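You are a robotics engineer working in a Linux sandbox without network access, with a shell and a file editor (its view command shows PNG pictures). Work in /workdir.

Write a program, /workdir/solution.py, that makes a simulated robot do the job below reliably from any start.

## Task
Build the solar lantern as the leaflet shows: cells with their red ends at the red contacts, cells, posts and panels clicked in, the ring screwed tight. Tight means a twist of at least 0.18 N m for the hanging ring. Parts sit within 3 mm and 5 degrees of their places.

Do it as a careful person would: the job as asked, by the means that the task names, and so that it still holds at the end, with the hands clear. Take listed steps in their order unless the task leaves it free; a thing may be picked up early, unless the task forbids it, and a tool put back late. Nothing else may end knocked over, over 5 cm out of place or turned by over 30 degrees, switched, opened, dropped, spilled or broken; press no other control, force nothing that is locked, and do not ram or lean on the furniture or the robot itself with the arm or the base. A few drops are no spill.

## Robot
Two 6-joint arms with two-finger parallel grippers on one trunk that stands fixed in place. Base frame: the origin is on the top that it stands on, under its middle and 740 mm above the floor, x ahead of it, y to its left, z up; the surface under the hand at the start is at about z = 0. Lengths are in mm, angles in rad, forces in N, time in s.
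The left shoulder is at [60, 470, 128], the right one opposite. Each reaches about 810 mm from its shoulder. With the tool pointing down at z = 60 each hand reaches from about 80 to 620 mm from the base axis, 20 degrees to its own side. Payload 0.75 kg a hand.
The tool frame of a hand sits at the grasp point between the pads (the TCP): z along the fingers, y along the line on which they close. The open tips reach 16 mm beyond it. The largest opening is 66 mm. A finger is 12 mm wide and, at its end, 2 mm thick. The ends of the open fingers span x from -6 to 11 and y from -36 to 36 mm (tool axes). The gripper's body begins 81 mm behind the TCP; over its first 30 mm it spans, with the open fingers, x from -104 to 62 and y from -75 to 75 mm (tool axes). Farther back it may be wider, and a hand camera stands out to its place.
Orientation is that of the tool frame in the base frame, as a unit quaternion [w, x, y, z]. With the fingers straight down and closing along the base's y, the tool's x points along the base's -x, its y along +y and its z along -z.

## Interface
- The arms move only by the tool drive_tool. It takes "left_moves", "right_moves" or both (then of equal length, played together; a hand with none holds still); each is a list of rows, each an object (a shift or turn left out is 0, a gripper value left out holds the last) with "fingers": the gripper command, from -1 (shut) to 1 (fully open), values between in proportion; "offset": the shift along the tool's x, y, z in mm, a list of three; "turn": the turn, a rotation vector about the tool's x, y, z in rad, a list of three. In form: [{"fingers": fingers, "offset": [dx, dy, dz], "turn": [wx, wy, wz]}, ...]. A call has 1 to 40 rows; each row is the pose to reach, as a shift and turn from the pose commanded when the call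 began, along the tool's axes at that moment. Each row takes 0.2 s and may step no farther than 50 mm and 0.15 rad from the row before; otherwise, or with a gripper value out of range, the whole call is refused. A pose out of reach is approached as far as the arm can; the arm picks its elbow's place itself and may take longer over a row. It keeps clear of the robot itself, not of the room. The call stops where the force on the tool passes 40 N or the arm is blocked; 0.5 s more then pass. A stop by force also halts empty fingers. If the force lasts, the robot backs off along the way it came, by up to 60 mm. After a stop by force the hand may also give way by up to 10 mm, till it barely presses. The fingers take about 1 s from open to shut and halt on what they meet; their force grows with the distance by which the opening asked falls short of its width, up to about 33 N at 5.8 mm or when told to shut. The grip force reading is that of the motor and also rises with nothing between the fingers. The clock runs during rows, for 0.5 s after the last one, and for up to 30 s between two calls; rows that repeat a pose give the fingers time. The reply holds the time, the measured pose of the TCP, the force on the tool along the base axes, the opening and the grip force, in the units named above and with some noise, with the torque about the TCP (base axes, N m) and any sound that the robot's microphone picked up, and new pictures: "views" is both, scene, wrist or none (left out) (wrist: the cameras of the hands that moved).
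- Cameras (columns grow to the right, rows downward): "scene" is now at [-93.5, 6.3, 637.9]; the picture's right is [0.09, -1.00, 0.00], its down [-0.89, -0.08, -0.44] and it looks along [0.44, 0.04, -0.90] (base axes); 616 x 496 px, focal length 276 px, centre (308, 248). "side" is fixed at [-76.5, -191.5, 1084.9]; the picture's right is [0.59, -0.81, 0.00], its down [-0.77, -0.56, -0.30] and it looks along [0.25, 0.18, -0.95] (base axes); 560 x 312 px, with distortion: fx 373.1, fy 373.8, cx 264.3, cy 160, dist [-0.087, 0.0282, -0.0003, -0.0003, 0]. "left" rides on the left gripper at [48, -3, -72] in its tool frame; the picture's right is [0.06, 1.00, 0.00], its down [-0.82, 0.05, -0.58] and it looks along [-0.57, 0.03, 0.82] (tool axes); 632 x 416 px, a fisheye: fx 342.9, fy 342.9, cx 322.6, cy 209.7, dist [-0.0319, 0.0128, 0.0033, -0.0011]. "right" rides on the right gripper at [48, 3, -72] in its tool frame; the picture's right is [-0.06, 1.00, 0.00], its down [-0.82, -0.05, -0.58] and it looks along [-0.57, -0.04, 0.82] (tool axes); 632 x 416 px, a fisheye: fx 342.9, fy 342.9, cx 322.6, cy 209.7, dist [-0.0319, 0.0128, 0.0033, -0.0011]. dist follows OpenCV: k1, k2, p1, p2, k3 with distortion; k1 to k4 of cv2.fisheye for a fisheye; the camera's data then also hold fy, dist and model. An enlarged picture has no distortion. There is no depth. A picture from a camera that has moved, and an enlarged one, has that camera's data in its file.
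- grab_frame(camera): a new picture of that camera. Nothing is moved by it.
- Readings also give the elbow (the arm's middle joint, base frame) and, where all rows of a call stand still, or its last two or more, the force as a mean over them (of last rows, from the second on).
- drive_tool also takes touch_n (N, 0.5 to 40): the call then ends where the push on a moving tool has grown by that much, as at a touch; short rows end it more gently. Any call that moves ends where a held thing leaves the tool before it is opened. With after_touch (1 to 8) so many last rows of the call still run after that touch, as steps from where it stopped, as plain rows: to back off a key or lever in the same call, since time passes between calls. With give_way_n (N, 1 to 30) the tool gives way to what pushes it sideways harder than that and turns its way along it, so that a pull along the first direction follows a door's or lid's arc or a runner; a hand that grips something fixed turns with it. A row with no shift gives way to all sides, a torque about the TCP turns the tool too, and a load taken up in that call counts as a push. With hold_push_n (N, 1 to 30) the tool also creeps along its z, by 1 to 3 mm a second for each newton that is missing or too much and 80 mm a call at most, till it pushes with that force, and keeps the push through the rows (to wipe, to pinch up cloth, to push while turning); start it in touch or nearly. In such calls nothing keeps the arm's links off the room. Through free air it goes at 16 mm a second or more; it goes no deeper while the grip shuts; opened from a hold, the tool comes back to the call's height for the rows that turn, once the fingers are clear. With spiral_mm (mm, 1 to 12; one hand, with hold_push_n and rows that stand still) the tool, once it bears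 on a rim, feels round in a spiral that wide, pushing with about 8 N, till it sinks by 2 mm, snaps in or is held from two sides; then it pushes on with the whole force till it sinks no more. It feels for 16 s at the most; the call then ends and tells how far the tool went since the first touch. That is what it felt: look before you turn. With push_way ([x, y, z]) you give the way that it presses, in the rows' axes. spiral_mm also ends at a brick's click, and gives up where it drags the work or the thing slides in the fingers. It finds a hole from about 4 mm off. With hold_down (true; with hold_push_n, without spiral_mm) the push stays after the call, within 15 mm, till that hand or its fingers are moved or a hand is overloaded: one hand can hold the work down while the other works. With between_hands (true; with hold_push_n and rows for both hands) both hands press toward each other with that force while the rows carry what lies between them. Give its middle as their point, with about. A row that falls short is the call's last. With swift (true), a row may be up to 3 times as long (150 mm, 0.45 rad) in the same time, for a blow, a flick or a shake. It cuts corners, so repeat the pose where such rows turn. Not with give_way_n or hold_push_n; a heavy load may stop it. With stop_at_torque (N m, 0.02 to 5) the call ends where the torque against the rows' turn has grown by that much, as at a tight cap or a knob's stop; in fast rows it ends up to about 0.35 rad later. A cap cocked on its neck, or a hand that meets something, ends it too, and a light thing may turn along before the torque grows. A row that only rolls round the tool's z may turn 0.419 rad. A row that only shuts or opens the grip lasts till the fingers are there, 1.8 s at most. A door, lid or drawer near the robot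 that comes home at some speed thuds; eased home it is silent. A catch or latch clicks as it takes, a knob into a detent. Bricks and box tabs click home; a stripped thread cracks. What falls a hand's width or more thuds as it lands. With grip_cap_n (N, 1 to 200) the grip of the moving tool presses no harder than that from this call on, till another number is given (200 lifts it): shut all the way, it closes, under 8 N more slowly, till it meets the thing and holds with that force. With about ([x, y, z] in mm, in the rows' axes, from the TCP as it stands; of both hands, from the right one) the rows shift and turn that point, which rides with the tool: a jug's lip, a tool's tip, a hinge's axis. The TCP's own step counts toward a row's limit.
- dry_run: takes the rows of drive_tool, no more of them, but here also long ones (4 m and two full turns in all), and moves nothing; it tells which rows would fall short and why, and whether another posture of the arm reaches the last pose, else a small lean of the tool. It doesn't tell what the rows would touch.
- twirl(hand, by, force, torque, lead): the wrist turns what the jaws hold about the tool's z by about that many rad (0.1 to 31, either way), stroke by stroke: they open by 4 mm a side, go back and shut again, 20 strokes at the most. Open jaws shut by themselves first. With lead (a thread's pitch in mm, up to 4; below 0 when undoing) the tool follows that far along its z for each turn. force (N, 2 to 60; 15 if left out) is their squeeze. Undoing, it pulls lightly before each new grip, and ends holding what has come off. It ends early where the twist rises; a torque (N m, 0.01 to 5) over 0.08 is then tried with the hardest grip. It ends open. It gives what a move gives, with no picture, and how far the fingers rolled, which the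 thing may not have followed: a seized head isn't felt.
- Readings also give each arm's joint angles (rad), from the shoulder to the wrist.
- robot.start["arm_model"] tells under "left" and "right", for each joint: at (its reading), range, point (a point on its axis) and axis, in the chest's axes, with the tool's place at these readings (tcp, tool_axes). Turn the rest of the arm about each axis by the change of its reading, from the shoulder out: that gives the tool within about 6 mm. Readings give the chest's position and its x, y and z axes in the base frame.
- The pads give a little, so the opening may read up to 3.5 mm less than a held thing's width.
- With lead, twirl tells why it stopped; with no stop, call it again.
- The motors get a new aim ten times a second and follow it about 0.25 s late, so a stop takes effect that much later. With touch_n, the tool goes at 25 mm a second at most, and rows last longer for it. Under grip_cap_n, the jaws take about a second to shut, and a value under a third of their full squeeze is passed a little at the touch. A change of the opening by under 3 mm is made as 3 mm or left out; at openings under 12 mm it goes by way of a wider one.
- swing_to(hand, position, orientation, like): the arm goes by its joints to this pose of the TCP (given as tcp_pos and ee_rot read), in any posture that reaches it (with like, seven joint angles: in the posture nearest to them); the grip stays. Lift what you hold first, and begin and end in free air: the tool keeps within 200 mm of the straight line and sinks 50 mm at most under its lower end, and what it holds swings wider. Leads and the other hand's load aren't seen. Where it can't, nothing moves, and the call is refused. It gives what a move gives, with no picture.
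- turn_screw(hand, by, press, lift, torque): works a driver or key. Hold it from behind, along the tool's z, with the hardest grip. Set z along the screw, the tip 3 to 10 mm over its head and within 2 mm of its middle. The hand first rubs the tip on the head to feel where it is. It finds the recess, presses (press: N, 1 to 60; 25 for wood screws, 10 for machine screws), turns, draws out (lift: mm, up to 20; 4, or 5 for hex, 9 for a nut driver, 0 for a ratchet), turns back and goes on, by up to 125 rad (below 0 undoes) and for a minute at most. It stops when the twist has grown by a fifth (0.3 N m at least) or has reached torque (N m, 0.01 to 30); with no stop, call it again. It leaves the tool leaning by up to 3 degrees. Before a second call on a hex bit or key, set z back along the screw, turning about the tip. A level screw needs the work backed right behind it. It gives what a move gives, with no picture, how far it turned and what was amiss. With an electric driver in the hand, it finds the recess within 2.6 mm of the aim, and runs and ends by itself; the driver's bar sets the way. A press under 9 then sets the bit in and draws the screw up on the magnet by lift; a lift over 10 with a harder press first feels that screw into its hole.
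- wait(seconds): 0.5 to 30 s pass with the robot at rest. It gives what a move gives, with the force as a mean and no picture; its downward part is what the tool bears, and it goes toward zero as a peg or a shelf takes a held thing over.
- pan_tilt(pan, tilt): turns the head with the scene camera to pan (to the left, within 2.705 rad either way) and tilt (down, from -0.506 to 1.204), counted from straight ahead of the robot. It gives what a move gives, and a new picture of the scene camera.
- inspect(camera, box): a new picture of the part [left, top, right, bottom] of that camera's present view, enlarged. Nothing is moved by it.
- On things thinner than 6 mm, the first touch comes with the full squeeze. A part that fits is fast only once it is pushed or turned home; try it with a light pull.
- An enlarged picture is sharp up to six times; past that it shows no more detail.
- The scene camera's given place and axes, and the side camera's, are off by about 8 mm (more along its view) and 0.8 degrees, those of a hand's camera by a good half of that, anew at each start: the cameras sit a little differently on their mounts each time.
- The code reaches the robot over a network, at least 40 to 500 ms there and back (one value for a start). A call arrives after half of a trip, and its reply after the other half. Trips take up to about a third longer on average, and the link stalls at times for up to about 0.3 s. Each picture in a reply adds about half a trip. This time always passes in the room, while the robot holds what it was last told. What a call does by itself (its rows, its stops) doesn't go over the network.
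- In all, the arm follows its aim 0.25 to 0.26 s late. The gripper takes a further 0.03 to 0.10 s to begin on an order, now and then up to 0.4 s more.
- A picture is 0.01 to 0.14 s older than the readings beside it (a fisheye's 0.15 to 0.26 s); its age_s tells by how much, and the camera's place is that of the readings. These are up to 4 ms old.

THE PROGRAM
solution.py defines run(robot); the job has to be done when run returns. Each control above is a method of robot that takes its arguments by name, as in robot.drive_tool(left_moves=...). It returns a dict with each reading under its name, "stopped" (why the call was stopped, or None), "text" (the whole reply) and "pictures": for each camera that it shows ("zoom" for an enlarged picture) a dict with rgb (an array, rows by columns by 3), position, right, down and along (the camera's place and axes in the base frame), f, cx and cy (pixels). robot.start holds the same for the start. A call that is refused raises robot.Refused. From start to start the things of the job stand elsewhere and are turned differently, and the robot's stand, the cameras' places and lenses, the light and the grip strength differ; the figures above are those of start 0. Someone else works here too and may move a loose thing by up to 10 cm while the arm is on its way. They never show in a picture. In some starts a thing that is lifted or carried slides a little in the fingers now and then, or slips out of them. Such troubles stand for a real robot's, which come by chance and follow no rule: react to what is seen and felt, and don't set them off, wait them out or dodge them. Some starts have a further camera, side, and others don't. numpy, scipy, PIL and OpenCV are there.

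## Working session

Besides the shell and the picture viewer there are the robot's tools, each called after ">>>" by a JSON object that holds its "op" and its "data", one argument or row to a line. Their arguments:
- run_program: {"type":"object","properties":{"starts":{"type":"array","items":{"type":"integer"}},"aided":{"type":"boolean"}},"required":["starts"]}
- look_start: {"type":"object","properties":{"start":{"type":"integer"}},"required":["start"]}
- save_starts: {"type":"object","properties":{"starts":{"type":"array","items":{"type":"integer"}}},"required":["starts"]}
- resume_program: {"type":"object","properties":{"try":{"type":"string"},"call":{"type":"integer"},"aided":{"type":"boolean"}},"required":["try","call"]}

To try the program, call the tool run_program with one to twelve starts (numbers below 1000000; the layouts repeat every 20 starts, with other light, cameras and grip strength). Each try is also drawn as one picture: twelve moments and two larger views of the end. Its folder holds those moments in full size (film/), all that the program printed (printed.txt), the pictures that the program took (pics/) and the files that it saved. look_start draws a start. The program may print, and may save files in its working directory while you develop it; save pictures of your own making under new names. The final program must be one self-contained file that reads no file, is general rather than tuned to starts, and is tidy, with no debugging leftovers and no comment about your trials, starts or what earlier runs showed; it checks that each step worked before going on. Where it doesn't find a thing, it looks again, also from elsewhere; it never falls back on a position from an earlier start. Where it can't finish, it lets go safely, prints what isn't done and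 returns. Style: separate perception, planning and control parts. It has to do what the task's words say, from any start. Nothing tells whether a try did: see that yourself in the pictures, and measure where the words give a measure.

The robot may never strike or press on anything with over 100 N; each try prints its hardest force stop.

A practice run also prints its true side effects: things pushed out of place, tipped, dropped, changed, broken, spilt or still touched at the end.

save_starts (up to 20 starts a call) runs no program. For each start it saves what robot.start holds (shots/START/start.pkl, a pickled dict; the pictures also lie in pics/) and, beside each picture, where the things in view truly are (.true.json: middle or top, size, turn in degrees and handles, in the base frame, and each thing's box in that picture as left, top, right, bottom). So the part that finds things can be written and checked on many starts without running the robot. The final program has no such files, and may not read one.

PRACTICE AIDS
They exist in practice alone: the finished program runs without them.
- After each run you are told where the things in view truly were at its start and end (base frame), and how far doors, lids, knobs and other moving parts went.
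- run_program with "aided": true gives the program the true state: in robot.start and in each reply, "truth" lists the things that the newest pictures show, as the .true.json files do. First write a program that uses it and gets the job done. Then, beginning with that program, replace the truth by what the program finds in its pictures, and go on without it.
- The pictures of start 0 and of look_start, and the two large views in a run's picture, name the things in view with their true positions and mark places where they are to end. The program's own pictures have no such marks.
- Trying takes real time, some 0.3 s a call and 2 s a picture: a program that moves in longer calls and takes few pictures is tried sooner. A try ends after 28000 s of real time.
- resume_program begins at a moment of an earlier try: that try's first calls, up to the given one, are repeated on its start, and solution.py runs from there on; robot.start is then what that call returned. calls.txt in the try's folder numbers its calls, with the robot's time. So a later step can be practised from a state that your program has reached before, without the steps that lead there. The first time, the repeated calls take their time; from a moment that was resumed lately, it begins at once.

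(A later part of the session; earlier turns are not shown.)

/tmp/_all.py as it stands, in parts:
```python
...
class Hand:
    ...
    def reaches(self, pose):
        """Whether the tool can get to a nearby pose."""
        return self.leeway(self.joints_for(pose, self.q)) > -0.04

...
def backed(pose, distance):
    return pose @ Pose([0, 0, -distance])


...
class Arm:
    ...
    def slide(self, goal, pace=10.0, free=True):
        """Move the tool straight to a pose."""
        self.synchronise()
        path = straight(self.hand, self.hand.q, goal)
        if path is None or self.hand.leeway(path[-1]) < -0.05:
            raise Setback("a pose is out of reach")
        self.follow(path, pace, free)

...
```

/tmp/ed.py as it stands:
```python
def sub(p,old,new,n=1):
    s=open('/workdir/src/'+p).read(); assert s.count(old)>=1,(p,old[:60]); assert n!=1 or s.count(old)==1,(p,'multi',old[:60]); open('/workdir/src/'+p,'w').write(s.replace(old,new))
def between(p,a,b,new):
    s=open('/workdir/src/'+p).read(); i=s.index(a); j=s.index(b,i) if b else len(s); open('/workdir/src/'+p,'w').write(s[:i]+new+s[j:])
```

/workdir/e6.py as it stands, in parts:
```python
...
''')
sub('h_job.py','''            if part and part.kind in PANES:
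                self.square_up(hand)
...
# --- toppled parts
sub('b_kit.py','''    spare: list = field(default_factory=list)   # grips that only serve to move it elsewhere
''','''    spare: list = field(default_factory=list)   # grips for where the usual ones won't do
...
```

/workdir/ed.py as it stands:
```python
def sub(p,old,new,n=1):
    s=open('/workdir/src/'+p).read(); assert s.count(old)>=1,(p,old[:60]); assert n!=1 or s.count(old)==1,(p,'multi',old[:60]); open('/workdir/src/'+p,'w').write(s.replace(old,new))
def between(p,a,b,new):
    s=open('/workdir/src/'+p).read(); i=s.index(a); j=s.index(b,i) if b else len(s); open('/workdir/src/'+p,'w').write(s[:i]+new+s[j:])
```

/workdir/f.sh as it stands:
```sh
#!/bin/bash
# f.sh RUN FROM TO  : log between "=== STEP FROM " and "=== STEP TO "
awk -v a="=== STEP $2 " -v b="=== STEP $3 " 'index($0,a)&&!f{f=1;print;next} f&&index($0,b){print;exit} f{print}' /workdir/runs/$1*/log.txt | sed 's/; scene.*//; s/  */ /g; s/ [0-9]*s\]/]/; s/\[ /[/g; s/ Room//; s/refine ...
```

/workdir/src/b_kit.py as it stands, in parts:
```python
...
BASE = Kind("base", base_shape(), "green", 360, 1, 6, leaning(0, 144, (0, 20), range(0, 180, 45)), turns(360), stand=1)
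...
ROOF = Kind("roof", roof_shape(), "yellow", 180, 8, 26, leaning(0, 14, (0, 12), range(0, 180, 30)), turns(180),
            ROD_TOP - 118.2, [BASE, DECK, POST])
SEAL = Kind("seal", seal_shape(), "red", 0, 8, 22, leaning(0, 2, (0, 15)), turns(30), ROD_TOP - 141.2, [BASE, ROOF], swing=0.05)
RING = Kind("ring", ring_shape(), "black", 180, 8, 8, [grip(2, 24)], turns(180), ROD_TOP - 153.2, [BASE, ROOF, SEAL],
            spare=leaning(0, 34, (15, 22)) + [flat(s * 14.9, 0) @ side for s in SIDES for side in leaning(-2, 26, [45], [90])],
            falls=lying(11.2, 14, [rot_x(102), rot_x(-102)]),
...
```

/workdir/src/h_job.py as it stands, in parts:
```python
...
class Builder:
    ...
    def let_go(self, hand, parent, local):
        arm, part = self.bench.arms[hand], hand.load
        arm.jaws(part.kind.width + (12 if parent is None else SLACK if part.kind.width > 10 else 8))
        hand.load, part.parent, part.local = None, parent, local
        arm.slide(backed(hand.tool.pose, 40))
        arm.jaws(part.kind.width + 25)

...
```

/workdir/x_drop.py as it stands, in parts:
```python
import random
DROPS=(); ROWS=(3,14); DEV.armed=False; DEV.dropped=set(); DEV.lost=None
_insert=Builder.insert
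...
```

```bash
cd /workdir && X="confirm\|withdraw\|> size_up\|> check_grip\|> locate\|< locate\|> take\|> grasp\|> fetch\|> install\|< fetch"; W=165 ./f.sh 043_start67 16 17 "$X" | tail -42; echo; W=165 ./f.sh 043_start61 15 15r1 "$X" | tail -32;  echo; W=165 ./f.sh 043_start71 15 15r1 "$X" | tail -12
```

```text
[1167] < dip (253.6,10.7,150.1 y-71.9 l170.0) -4.50 miss [-0.26 -0.25 0.25]  F[-3.5 -6.8 2.4] w25.0 load(0.2,30.7,131.1 y0.1 l0.1)
[1167] < enter True 
[1167] > lower right (0.0,31.0,128.8 y0.0 l0.0)
[1168] < slide (253.6,10.7,145.1 y-71.9 l170.0) miss [0.08 0.85 4.81][0.32 -0.18 0.1 ] F[1.2 -1. 7.9] w25.0 load(-0.9,31.4,130.7 y0.1 l0.4)
[1171] R [353, 354] roof 0.84/623, solar panel 0.98/127 ; base 0.6 0.2 0.3 |-0.0 -0.3 -0.1
[1172] < relax F[3.7 6.4 3.3] w25.0 load(-1.1,31.2,130.2 y0.2 l0.6)
[1172] < lower True 
[1172] < insert (0.0,31.0,128.8 y0.0 l0.0) 
[1172] > fasten right (0.0,31.0,128.8 y0.0 l0.0)
[1172] > let_go right base (0.0,31.0,128.8 y0.0 l0.0)
[1174] CALL drive_tool stopped in row 3 (right hand): the held thing left the tool; the commanded pose is now the measured one ['stopped in row 3 (right hand): the h
[1174] ! slide the arm was stopped in row 3 (right hand): the held thing left the tool; the commanded pose is now the measured one
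[1174] ! let_go the arm was stopped in row 3 (right hand): the held thing left the tool; the commanded pose is now the measured one
[1174] ! fasten the arm was stopped in row 3 (right hand): the held thing left the tool; the commanded pose is now the measured one
[1174] ! install the arm was stopped in row 3 (right hand): the held thing left the tool; the commanded pose is now the measured one
[1174] === STEP 16r1 call 1174
[1174] > recover
[1176] < travel (340.0,-423.0,240.0 y-170.5 l180.0) miss [0.07 -0.48 1.55][-0.2 -0.13 0.18] F[5.6 1.6 3.5] w27.3
[1176] > find_lantern
[1177] track deck [355] 0.84/591 | 0.84/590 | 0.84/594 => 1.3 1.4 0.2 |0.1 0.2 -0.3
[1177] > survey
[1180] found 0 of 0 [356, 357, 358] 
[1180] === STEP 16 call 1180 real 1826 setbacks 1
[1180] > secure solar panel
[1180] > push solar panel
[1182] < travel (249.6,38.8,171.1 y113.8 l168.0) miss [-0.92 -0.64 0.59][0.4 -0.11 -0.74] F[-4.4 9.4 -3.7] w0.0
[1183] < slide (249.6,38.8,156.1 y113.8 l168.0) miss [-1.24 -0.8 1.44][-0.01 0.04 -0.52] F[1.8 -4.8 2.5] w0.0
[1184] < slide (249.6,38.8,156.1 y113.8 l168.0) miss [-0.75 -0.8 1.32][-0.1 0.01 -0.43] F[3.9 -9.3 1.5] w0.0
[1185] < slide (249.6,38.8,156.1 y113.8 l168.0) miss [-0.51 -0.35 -1.47][-0.06 0.06 -0.1 ] F[2.6 -6. 2.2] w0.0
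[1186] < slide (249.6,38.8,149.1 y113.8 l168.0) miss [-1.1 0. 2.71][-0.35 0.05 -0.04] F[2.8 -4.7 11.6] w0.0
[1186] > press_home left 34
[1187] < press int64 12.77 F[1.8 -1. 12.6] w0.0
[1188] < press int64 11.58 F[-0.8 3.2 11.1] w0.0
[1189] < press int64 17.42 F[0.6 0.6 17.4] w0.0
[1190] < press int64 21.11 F[0.6 0.2 21.1] w0.0
[1191] CALL drive_tool None ['heard: snap']
[1191] < press int64 21.24 F[-2.6 4.9 20.5] w0.0
[1192] < relax F[1.1 0.3 2.9] w0.0
[1193] < slide (248.7,39.1,175.9 y113.6 l167.9) miss [0.96 -0.1 -0.13][0.05 -0.01 0.22] F[0.4 0.5 -3.6] w0.0
[1193] clicks 7
[1193] TRUE base (218.0,26.0,0.0 y-73.0 l0.0) 
[1193] === STEP 17 call 1193 real 1845 setbacks 0

[767] < slide (89.3,-78.6,39.3 y-94.5 l179.6) miss [0.74 -0.22 0.27][0.06 -0.16 -0.01] F[0.4 0.2 3.7] w20.0
[769] < slide (90.0,-79.3,64.1 y-94.5 l179.4) miss [-0.52 0.43 1.58][0.19 0.08 -0.01] F[0.1 0.3 -5.3] w3.9 load(75.9,-134.5,23.3 y-16.9 l0.7)
[772] track ring [253, 254] 0.84/119 0.00/0 | 0.80/162 0.00/0 | 0.81/154 0.00/0 | 0.81/165 0.00/0 => 0.5 -0.2 -0.4 |-0.2 -1.2 -1.1
[772] > insert right (0.0,0.0,154.0 y0.0 l0.0)
[773] < travel (205.0,24.3,212.2 y54.6 l178.8) miss [-0.73 -1.59 1.43][-0.11 -0.19 -0.05] F[2.8 7. 0.3] w3.9 load(1.5,-1.0,172.2 y133.2 l0.4)
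[773] > enter right (-0.0,-0.0,154.0 y133.2 l0.2)
[776] track ring [255, 256] 0.83/121 0.93/72 | 0.81/155 0.45/36 | 0.79/153 0.93/73 | 0.81/153 0.52/42 => -0.0 0.3 -1.1 |0.4 0.7 1.0
[779] R [257, 258] roof 0.80/369, base 0.99/284, seal 0.46/80, ring 0.87/165 ; base -0.8 -0.0 -0.5 |-0.2 0.0 0.1
[780] < slide (204.3,23.8,210.7 y55.6 l178.9) miss [-0.2 -0.19 -0.37][-0.03 -0.09 -0.12] F[-0.3 1.7 3.5] w3.9 load(0.9,-0.6,171.5 y133.1 l1.4)
[781] < dip (204.8,25.4,199.7 y55.6 l179.7) 7 miss [-0.35 -0.71 5.91]  F[-3.1 -7.3 -2.2] w3.9 load(0.6,-0.5,166.7 y133.4 l0.8)
[784] R [259, 260] roof 0.77/348, base 1.00/290, seal 0.37/56, ring 0.93/67 ; base 0.1 -0.0 -0.1 |-0.2 -0.0 -0.0
[785] < dip (204.8,25.4,200.1 y55.6 l179.7) 3.50 miss [-0.45 0.25 3.53]  F[0.3 2.1 3.4] w3.9 load(-0.3,-0.4,164.3 y133.4 l0.9)
[786] < dip (204.8,25.4,200.1 y55.6 l179.7) -4.50 miss [-0.41 -0.25 -3.97]  F[0.2 1.5 4.6] w3.9 load(0.2,-0.5,156.8 y133.2 l0.2)
[786] < enter True 
[786] > lower right (-0.0,-0.0,154.0 y133.2 l0.2)
[787] < slide (204.8,25.4,190.3 y55.6 l179.7) miss [-0.78 -1.13 5.37][0.13 -0.03 -0.09] F[3.3 14. 5.2] w3.9 load(0.8,-1.0,156.4 y133.1 l0.3)
[790] R [261, 262] roof 0.75/326, base 1.00/293, seal 0.27/39, ring 0.90/62 ; base 0.2 0.1 -0.3 |-0.1 0.0 -0.0
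[791] < relax F[-2.3 -5.9 -4.8] w3.9 load(0.5,-0.9,156.6 y133.2 l0.3)
[791] < lower False 
[791] > lower right (-0.0,-0.0,154.0 y133.2 l0.2)
[792] < slide (204.7,25.1,190.1 y55.6 l179.7) miss [-0.63 -0.84 5.58][0.31 0.06 -0.11] F[1.2 6. 14.1] w3.9 load(0.5,-0.8,156.6 y133.1 l0.4)
[795] R [263, 264] roof 0.75/329, base 1.00/293, seal 0.27/40, ring 0.90/63 ; base 0.1 0.1 -0.3 |-0.1 0.0 0.0
[796] < relax F[2.6 8.2 1.5] w3.6 load(0.2,-0.9,156.5 y133.1 l0.5)
[796] < lower False 
[796] > lower right (-0.0,-0.0,154.0 y133.2 l0.2)
[797] < slide (204.9,25.1,190.1 y55.6 l179.7) miss [-0.79 -0.74 5.53][0.34 -0.06 -0.09] F[-0.7 1. 10.6] w3.6 load(0.3,-0.9,156.5 y133.1 l0.5)
[800] R [265, 266] roof 0.76/332, base 1.00/293, seal 0.29/42, ring 0.89/62 ; base -0.1 0.1 -0.3 |-0.1 0.0 -0.0
[801] < relax F[-1.6 -4.6 -4.7] w3.6 load(0.2,-1.1,156.5 y133.2 l0.5)
[801] < lower False 
[801] ! insert the ring doesn't go home
[801] ! install the ring doesn't go home
[801] === STEP 15r1 call 801

[933] < roll 0.30 0.35 F[-2.2 -8.1 7.1] w4.2 load(0.6,1.0,150.3 y-92.7 l1.0)
[934] < roll 0.30 0.38 F[1.9 5.9 16.4] w4.2 load(0.5,1.1,150.2 y-109.8 l0.9)
[935] < roll 0.30 0.44 F[0.2 -2.7 12. ] w4.2 load(0.6,0.9,150.2 y-126.7 l1.2)
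[936] < relax F[-0.7 -1. 0. ] w3.8 load(0.0,0.2,150.5 y-126.8 l1.7)
[936] > find_lantern
[937] track deck [274] 0.72/441 | 0.71/440 | 0.71/440 => -0.6 -1.4 0.0 |0.0 -0.1 -2.3
[937] > let_go right base (0.0,0.0,150.5 y-124.4 l0.0)
[938] ! slide a pose is out of reach
[938] ! let_go a pose is out of reach
[938] ! fasten a pose is out of reach
[938] ! install a pose is out of reach
[938] === STEP 15r1 call 938
```

```bash
cd /workdir && X="confirm\|withdraw\|> size_up\|> check_grip\|> locate\|< locate\|> take\|> grasp\|> fetch\|> install\|< fetch\|> check_pane\|! in"; W=150 ./f.sh 043_start63 9 9r1 "$X" | tail -21; echo; W=150 ./f.sh 043_start64 10 10r1 "$X" | tail -21;  echo; W=150 ./f.sh 043_start62 14 14r1 "$X" | tail -42; for f in runs/04[03]*/log.txt; do awk '/=== STEP 15 /{f=1} f&&/< lower/{print p; exit} {p=$0}' $f | grep -o "load([^ ]*" ; done | tr '\n' ' '
```

```text
[494] < slide (266.1,331.7,112.7 y89.3 l171.6) miss [-1.68 0.27 0.07][0.01 -0.28 0.08] F[0.7 0.9 3.2] w14.6
[495] < slide (265.3,328.8,92.9 y89.3 l171.6) miss [-0.76 -0.51 0.59][-0.15 -0.07 0.02] F[0.6 1.6 3. ] w14.6
[497] < slide (263.8,328.2,117.5 y89.2 l171.5) miss [-0.53 -0.18 -0.22][-0.15 0.01 -0.29] F[-0.3 -0.8 -4.7] w1.7
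[497] > insert left (0.0,36.0,39.0 y0.0 l0.0)
[498] < travel (237.3,21.9,225.5 y88.0 l171.8) miss [0.86 0.08 -0.83][0.45 0.07 0.29] F[-3. 7.8 -3.3] w1.7 load(-0.6,36.8,138.2 y-179.7 l0.5)
[498] > enter left (0.0,36.0,39.0 y180.0 l0.0)
[501] R [175] wide pane 0.86/158 ; pinch -0.0 0.4 -0.0 |0.3 -0.0 -0.2
[501] R [176] wide pane 0.78/142 ; pinch 0.0 0.1 -0.0 |0.1 -0.0 0.1
[502] < travel (236.8,23.3,226.3 y87.9 l172.9) miss [1.57 -0.73 0.84][-0.06 -0.32 0.15] F[5.1 -11.1 3.6] w1.7 load(0.9,38.2,139.8 y-179.8 l0.3)
[505] R [177, 178] deck 0.78/222, post 0.95/208, post 0.88/120, post 0.94/126, post 0.95/481, wide pane 0.34/56 ; base -0.3 0.2 -0.1 |0.1 -0.1 0.0
[506] < slide (236.1,25.4,222.4 y87.8 l171.7) miss [0.81 -1.02 1.61][-0.04 -0.06 0.11] F[4.7 -11. 2.6] w1.7 load(1.1,37.0,136.6 y-179.9 l1.4)
[507] < slide (236.1,25.4,222.4 y87.8 l171.7) miss [0.4 -0.32 0.62][0.09 -0.04 -0.12] F[4.5 -11.6 3. ] w1.7 load(0.2,36.5,135.6 y179.9 l1.2)
[508] < dip (236.9,23.5,211.5 y87.9 l172.9) 7 miss [-0.22 0.76 5.4 ]  F[-3.4 9.2 -4.1] w1.7 load(-0.7,35.8,129.4 y179.9 l0.4)
[511] R [179, 180] deck 0.75/217, post 0.97/211, post 0.88/125, post 0.92/134, post 0.92/385, wide pane 0.51/86 ; base 0.2 0.0 -0.7 |0.0 -0.1 -0.0
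[512] < dip (237.0,23.3,210.8 y87.9 l172.9) 3.50 miss [0.39 -0.31 3.73]  F[-1.9 3.5 -0.5] w1.7 load(0.4,36.4,127.7 y179.9 l0.4)
[513] < dip (237.0,23.3,210.8 y87.9 l172.9) -4.50 miss [-0.09 -0.62 -2.93]  F[-2. 3. 2.9] w1.7 load(0.7,35.9,121.1 y179.9 l0.4)
[513] < enter True 
[513] > lower left (0.0,36.0,39.0 y180.0 l0.0)
[514] < slide (237.0,23.3,198.8 y87.9 l172.9) miss [-0.99 0.89 10.17][-1.23 -0.5 -0.44] F[3. -5.8 5.8] w1.7 load(1.1,35.8,122.2 y179.6 l1.3)
[514] ! lower the wide pane sticks
[514] === STEP 9r1 call 514

[570] R [197, 198] deck 0.82/315, post 0.91/293, post 0.86/122, post 0.00/0, post 0.92/152, wide pane 0.43/72 ; base -0.1 -0.4 -0.0 |-0.1 -0.0 -0.0
[571] < dip (169.2,24.2,210.8 y90.9 l171.9) 3.50 miss [0.38 -0.02 5.15]  F[0.2 -0.7 2.5] w1.9 load(0.1,-35.8,129.2 y179.8 l0.9)
[572] < dip (169.2,24.2,210.8 y90.9 l171.9) -4.50 miss [0.45 0.11 -2.76]  F[-1.7 5.7 1. ] w1.9 load(-0.0,-35.7,121.2 y-179.9 l0.1)
[573] < dip (169.2,24.2,210.8 y90.9 l171.9) -7 miss [0.26 -0.04 -2.75]  F[-0.9 4.5 3.9] w1.9 load(0.1,-35.9,121.2 y179.9 l0.1)
[574] < slide (169.5,23.9,225.8 y90.8 l172.0) miss [0.28 -0.37 -2.65][-0.08 -0.03 -0.07] F[-2.3 6.3 -5.4] w1.9 load(0.6,-35.6,136.3 y179.9 l0.0)
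[574] < enter False 
[574] > enter left (0.0,-36.0,39.0 y180.0 l0.0)
[577] R [199] wide pane 0.75/234 ; pinch 0.0 0.0 -0.0 |-0.0 -0.0 -0.0
[577] R [200] wide pane 0.75/236 ; pinch 0.0 -0.0 -0.0 |0.0 -0.0 0.0
[578] < travel (169.2,24.1,225.8 y90.9 l171.9) miss [-0.49 -0.26 0.77][-0.22 0.09 -0. ] F[-2.3 8.2 -4.7] w1.9 load(0.7,-36.8,139.8 y180.0 l0.2)
[581] R [201, 202] deck 0.82/310, post 0.86/285, post 0.89/134, post 0.00/0, post 0.94/146, wide pane 0.38/66 ; base 0.2 -0.1 0.3 |-0.1 -0.1 0.0
[582] < slide (169.4,26.0,222.0 y90.9 l170.6) miss [0.32 -0.37 0.82][-0.1 -0.03 -0.03] F[2.3 -10.8 2.5] w1.9 load(0.6,-35.0,135.8 y180.0 l1.5)
[583] < dip (170.0,24.0,211.1 y90.9 l171.9) 7 miss [0.33 -0.63 7.06]  F[-0.7 2.3 0.7] w1.9 load(0.7,-35.1,131.1 y-179.8 l1.0)
[586] R [203, 204] deck 0.80/308, post 0.90/276, post 0.92/124, post 0.00/0, post 0.93/163, wide pane 0.49/81 ; base 0.1 0.3 0.1 |-0.1 -0.1 -0.1
[587] < dip (170.1,23.9,210.8 y90.9 l171.9) 3.50 miss [-0.64 0.23 4.33]  F[-1.1 1.4 2.1] w1.9 load(-0.1,-35.9,128.3 y-180.0 l0.5)
[588] < dip (170.1,23.9,210.8 y90.9 l171.9) -4.50 miss [-0.44 0.62 -3.16]  F[-0.4 -1.7 6. ] w1.9 load(-0.5,-35.7,120.8 y179.8 l0.5)
[588] < enter True 
[588] > lower left (0.0,-36.0,39.0 y180.0 l0.0)
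[589] < slide (169.3,23.9,198.8 y90.9 l171.9) miss [0.25 0.91 9.6 ][-1.25 -0.2 -0.18] F[2.8 -7.3 8.4] w1.9 load(1.1,-35.5,121.6 y179.8 l1.3)
[589] ! lower the wide pane sticks
[589] === STEP 10r1 call 589

[689] > insert right (0.0,0.0,141.2 y0.0 l0.0)
[690] < travel (202.9,26.2,188.9 y41.3 l165.0) miss [-0.76 -0.61 0.67][0.11 0.15 -0.34] F[-3.5 -9.9 -4.4] w20.2 load(0.9,-0.4,170.7 y149.7 l0.2)
[690] > enter right (-0.0,0.0,141.2 y150.0 l0.0)
[693] track seal [229, 230] 0.76/201 0.00/0 | 0.76/199 0.00/0 | 0.75/197 0.00/0 | 0.74/196 0.00/0 => -0.6 -0.0 0.7 |0.6 -0.0 0.6
[696] R [231, 232] roof 0.55/171, base 0.73/288, seal 0.75/187 ; base 1.8 -1.2 -0.0 |0.1 -0.3 -0.1
[697] < slide (201.7,24.4,191.8 y41.6 l164.2) miss [-1.95 0.79 0.6 ][0.06 0.05 0.05] F[3.3 10.8 3.3] w20.2 load(0.8,-2.0,171.6 y150.0 l1.3)
[698] < slide (201.7,24.4,191.8 y41.6 l164.2) miss [-0.51 0.29 -2.71][0.06 0.02 0.21] F[1.6 6.4 2.7] w20.2 load(0.8,-0.5,168.3 y150.2 l1.3)
[699] < slide (201.7,24.4,191.8 y41.6 l164.2) miss [-0.74 0.07 -0.15][0.04 0.13 0.1 ] F[-2.1 -5.6 -3.2] w20.2 load(1.1,-0.7,170.8 y150.1 l1.2)
[700] < dip (201.9,25.6,180.9 y41.8 l165.2) 7 miss [-0.3 0.55 9.01]  F[-0.7 -1.8 0.9] w20.2 load(-0.3,-0.4,169.0 y150.1 l1.3)
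[703] R [233, 234] roof 0.54/181, base 0.72/284, seal 0.00/0 ; base 0.2 -0.1 -0.0 |0.1 -0.3 0.0
[704] < dip (201.7,25.4,180.9 y41.8 l165.1) 3.50 miss [-0.53 -1.97 2.68]  F[-1.9 -6.4 -1.9] w20.2 load(2.1,0.2,162.7 y149.9 l0.1)
[705] < dip (201.7,25.4,180.9 y41.8 l165.1) -4.50 miss [0.12 -0.22 -2.43]  F[-2.7 -9.2 -0.7] w20.2 load(0.3,0.2,157.6 y150.0 l0.3)
[706] < dip (201.7,25.4,180.9 y41.8 l165.1) -7 miss [0.11 -0.01 -2.54]  F[-1.2 -0.8 5.5] w20.2 load(0.1,0.1,157.5 y150.0 l0.3)
[708] < slide (201.7,25.6,190.9 y42.0 l165.4) miss [0.2 0.16 0.58][0.11 0.09 0.02] F[-2.1 -5.5 -3. ] w20.2 load(-0.1,0.1,170.6 y150.1 l0.6)
[708] < enter False 
[708] > enter right (-0.0,0.0,141.2 y150.0 l0.0)
[711] track seal [235, 236] 0.72/191 0.00/0 | 0.71/185 0.00/0 | 0.72/191 0.00/0 | 0.72/189 0.00/0 => -0.1 0.0 0.0 |0.5 -0.0 0.5
[714] R [237, 238] roof 0.55/171, base 0.73/289, seal 0.72/183 ; base -0.6 0.0 -0.1 |0.0 -0.3 -0.0
[715] < slide (201.7,24.9,192.1 y42.2 l164.1) miss [-1.68 0.74 0.74][0.17 -0.08 0.09] F[2.7 12.8 3.3] w20.2 load(0.7,-1.7,171.7 y150.1 l1.4)
[716] < slide (201.7,24.9,192.1 y42.2 l164.1) miss [-1.38 0.74 -0.96][-0.06 -0.07 0.17] F[-3. -10.2 -3.4] w20.2 load(0.7,-1.4,170.0 y150.2 l1.2)
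[717] < slide (201.7,24.9,192.1 y42.2 l164.1) miss [0.04 -0.51 1.46][-0.21 0.14 -0.09] F[-1. 0.3 -4. ] w20.2 load(1.5,0.3,172.4 y149.9 l1.0)
[718] < dip (202.0,26.1,181.2 y42.4 l165.0) 7 miss [0.21 -1.35 8.53]  F[-2.3 -7.4 -1.6] w20.2 load(1.3,0.7,168.5 y150.0 l0.5)
[721] R [239, 240] roof 0.49/163, base 0.72/284, seal 0.00/0 ; base 0.0 -0.3 -0.0 |0.1 -0.3 -0.0
[722] < dip (201.6,26.3,181.2 y42.4 l165.0) 3.50 miss [-0.2 -0.9 4.65]  F[-2.1 -7. -1.4] w20.2 load(1.0,0.1,164.6 y150.0 l0.2)
[723] < dip (201.6,26.3,181.2 y42.4 l165.0) -4.50 miss [-0.31 1.26 -2.33]  F[-1.8 -10.1 0.5] w20.2 load(-1.0,-0.7,157.7 y150.0 l0.3)
[724] < dip (201.6,26.3,181.2 y42.4 l165.0) -7 miss [-0.07 1.96 -2.17]  F[-3.6 -9.9 -0.5] w20.2 load(-1.7,-0.7,157.8 y150.0 l0.6)
[726] < slide (203.3,28.8,191.2 y42.5 l165.2) miss [-0.02 0.66 3.88][0.38 0.05 -0. ] F[-2.4 -6.8 -4.3] w20.2 load(-3.3,0.5,173.9 y150.0 l0.1)
[726] < enter False 
[726] > enter right (-0.0,0.0,141.2 y150.0 l0.0)
[729] track seal [241, 242] 0.72/186 0.00/0 | 0.72/188 0.00/0 | 0.72/186 0.00/0 | 0.73/194 0.00/0 => -0.6 0.0 0.8 |0.7 -0.0 0.4
[732] R [243, 244] roof 0.53/172, base 0.71/288, seal 0.72/193 ; base -0.1 0.3 -0.1 |0.0 -0.2 0.0
[733] < slide (202.6,25.4,192.9 y42.8 l164.0) miss [0.23 0.27 1.77][-0.12 0.12 -0.06] F[3.9 11.4 2.3] w20.2 load(0.4,1.0,172.7 y149.9 l1.1)
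[734] < slide (202.6,25.4,192.9 y42.8 l164.0) miss [-0.05 -0.13 1.78][-0.12 0.13 -0.03] F[2.5 11.6 2.6] w20.2 load(0.9,0.8,172.7 y150.0 l1.1)
[735] < slide (202.6,25.4,192.9 y42.8 l164.0) miss [0.39 -0.46 0.88][0.27 -0.12 -0.12] F[3. 12. 3.6] w20.2 load(0.9,1.4,171.8 y149.9 l1.5)
[736] < dip (202.8,26.6,182.1 y43.0 l164.8) 7 miss [0.38 -0.58 6.16]  F[-1.9 -10. -3.2] w20.2 load(0.3,1.3,166.2 y149.9 l0.9)
[739] R [245, 246] roof 0.54/184, base 0.72/282, seal 0.00/0 ; base 0.4 -0.0 -0.0 |0.0 -0.3 -0.0
[740] < dip (202.7,26.3,182.1 y43.0 l164.9) 3.50 miss [-0.86 0.71 2.93]  F[-3.5 -9.3 -3.2] w20.2 load(-0.6,-0.3,162.9 y150.3 l0.5)
[741] < dip (202.7,26.3,182.1 y43.0 l164.9) -4.50 miss [-0.06 1.05 -2.33]  F[-0.9 -2.9 0.7] w20.2 load(-1.2,0.4,157.7 y150.1 l0.2)
[742] < dip (202.7,26.3,182.1 y43.0 l164.9) -7 miss [0.28 1.32 -3.04]  F[-2.1 -8.9 -0.4] w20.2 load(-1.5,0.6,157.0 y150.1 l0.4)
[744] < slide (203.4,29.4,192.1 y43.1 l164.9) miss [0.91 0.91 1.56][0.38 -0.26 -0.06] F[-3. -7.9 -0.8] w20.2 load(-4.4,1.1,171.6 y149.9 l0.3)
[744] < enter False 
[744] === STEP 14r1 call 744
load(1.1,0.2,155.4 load(0.3,-0.3,156.3 load(0.5,-0.9,156.6 load(0.0,0.0,155.0 load(-0.5,-0.3,155.9 load(0.2,0.3,154.9 load(1.0,0.6,155.3 load(0.3,-0.9,156.6 load(0.3,0.5,154.2 load(0.6,0.2,155.5 load(-0.3,0.6,155.5 load(0.0,0.9,155.0 load(0.5,0.3,154.8 
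```

```bash
cd /workdir && for f in runs/0[34]*/log.txt; do grep -q DROP $f && continue; grep -B5 "CALL.*left the tool" $f | grep "< slide\|< travel\|CALL\|> insert\|> carry" | sed 's/  */ /g; s/miss.*F\[/F[/; s/; the commanded.*heard/ heard/' | cut -c1-150 | sed "s|^|${f:5:11} |"; done | tail -40
```

```text
037_start35 [689 1080s] < slide (230.9,-212.8,59.6 y-90.1 l168.3) F[1.6 0.3 2.1] w38.1
037_start35 [690 1082s] < slide (230.9,-208.7,40.0 y-90.1 l168.3) F[1.1 0.3 3.1] w38.1
037_start35 [692 1085s] CALL drive_tool stopped in row 6 (right hand): the held thing left the tool; the commanded pose is now the measured one ['stopped in row 6
037_start35 [708 1112s] < slide (229.6,-208.1,64.3 y-89.2 l168.3) F[-0.7 0.3 -5.2] w24.3
037_start35 [711 1114s] > insert right (0.0,0.0,118.2 y0.0 l0.0)
037_start35 [712 1120s] CALL drive_tool stopped in row 15 (right hand): the held thing left the tool; the commanded pose is now the measured one ['stopped in row 
038_start47 [271 545s] < slide (252.5,-327.5,86.8 y-0.6 l168.5) F[ 0. 0.1 -5.1] w22.9
038_start47 [274 547s] > insert right (0.0,0.0,51.0 y0.0 l0.0)
038_start47 [275 552s] CALL drive_tool stopped in row 6 (right hand): the held thing left the tool; the commanded pose is now the measured one ['stopped in row 6 
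039_start49 [977 1643s] < slide (16.3,-229.0,58.7 y-90.1 l170.3) F[ 0.9 -0.2 -4.7] w25.0
039_start49 [980 1644s] > insert right (0.0,31.0,128.8 y0.0 l0.0)
039_start49 [981 1650s] CALL drive_tool stopped in row 7 (right hand): the held thing left the tool; the commanded pose is now the measured one ['stopped in row 7
043_start67 [240 403s] < slide (41.0,302.2,62.4 y93.8 l157.4) F[-0.3 4.3 -0.6] w16.8
043_start67 [243 404s] > insert left (0.0,-21.0,14.6 y0.0 l0.0)
043_start67 [244 408s] CALL drive_tool stopped in row 7 (left hand): the held thing left the tool; the commanded pose is now the measured one ['stopped in row 7 (
043_start67 [1174 1723s] CALL drive_tool stopped in row 3 (right hand): the held thing left the tool; the commanded pose is now the measured one ['stopped in row 
043_start70 [533 934s] < slide (277.5,341.3,113.1 y90.2 l172.0) F[1.1 0.3 4.2] w14.8
043_start70 [534 936s] < slide (277.1,338.5,93.3 y90.2 l172.0) F[0.6 0.3 3.6] w14.8
043_start70 [536 939s] < slide (277.1,338.3,118.2 y89.9 l171.9) F[-0.5 -0.7 -4.9] w1.8
043_start70 [536 939s] > insert left (0.0,-36.0,39.0 y0.0 l0.0)
043_start70 [537 945s] CALL drive_tool stopped in row 18 (left hand): the held thing left the tool heard: thud, thud', 'stopped in row 18 (left hand): the held th
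```

View /workdir/runs/043_start70/film.png

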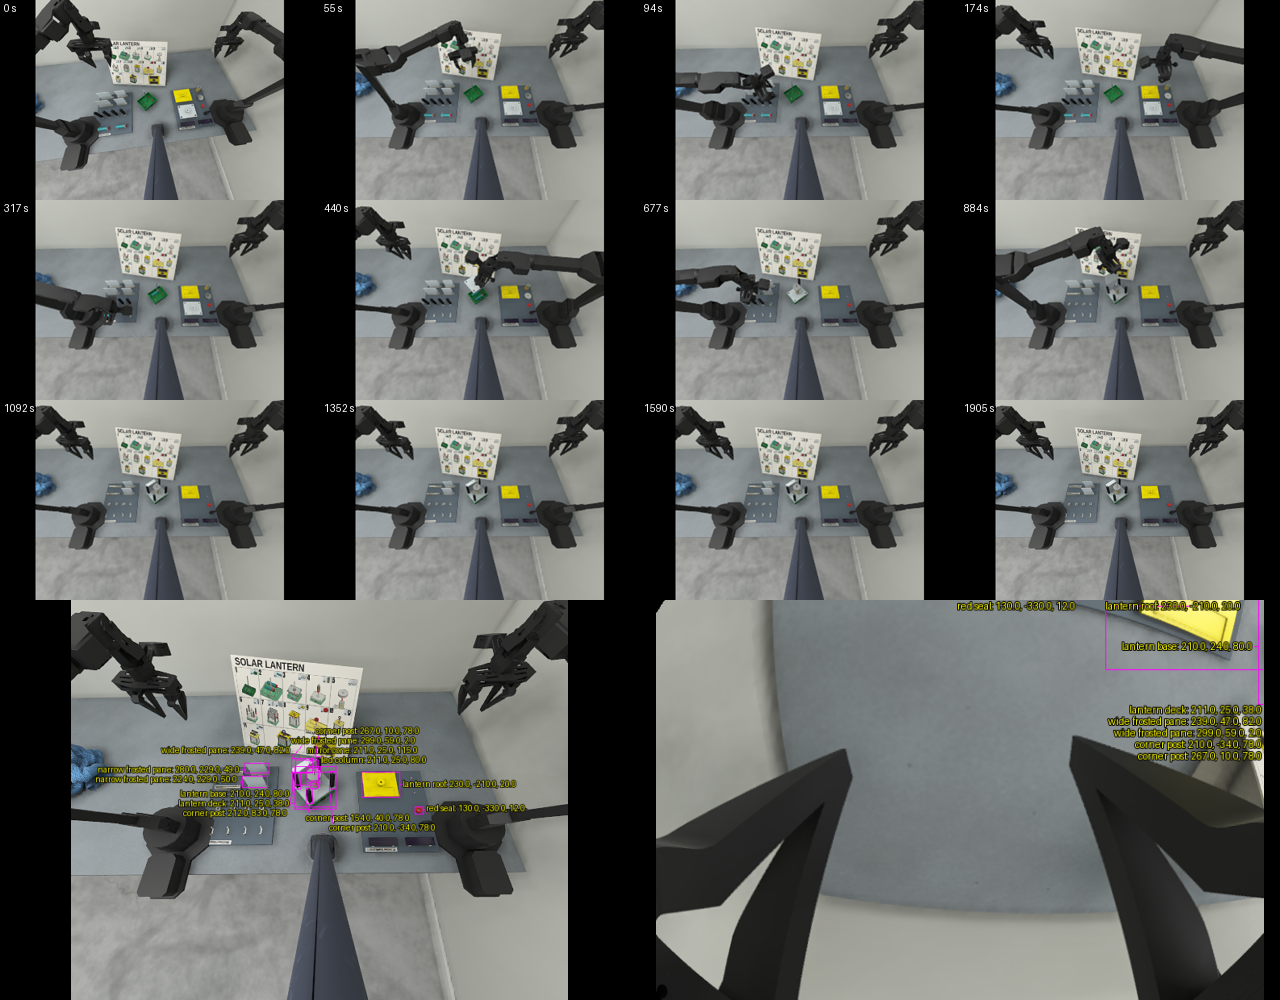

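```bash
cd /workdir && cat > /tmp/p.py <<'E'
from ed import *
sub('b_kit.py','''[BASE, ROOF, SEAL],
            spare=''','''[BASE, ROOF, SEAL],
            proud=3.8, spare=''')
sub('h_job.py','''        arm.slide(backed(hand.tool.pose, 40))
''','''        arm.slide(backed(hand.tool.pose, next((way for way in (40, 30) if hand.reaches(backed(hand.tool.pose, way))), 20)))
''')
E
cd /tmp && python3 p.py; cd /workdir; sed -i 's/^DROPS=(); ROWS=(3,14)/DROPS=tuple(random.sample([0,1,2,3,4,5,6,7,8],2)+random.sample([13,14,16,17],1)+[15]); ROWS=(4,17)/' x_drop.py; head -3 x_drop.py; python3 build.py z_dev.py x_job.py x_drop.py
```

```text
import random
DROPS=tuple(random.sample([0,1,2,3,4,5,6,7,8],2)+random.sample([13,14,16,17],1)+[15]); ROWS=(4,17); DEV.armed=False; DEV.dropped=set(); DEV.lost=None
_insert=Builder.insert
2731 lines
```

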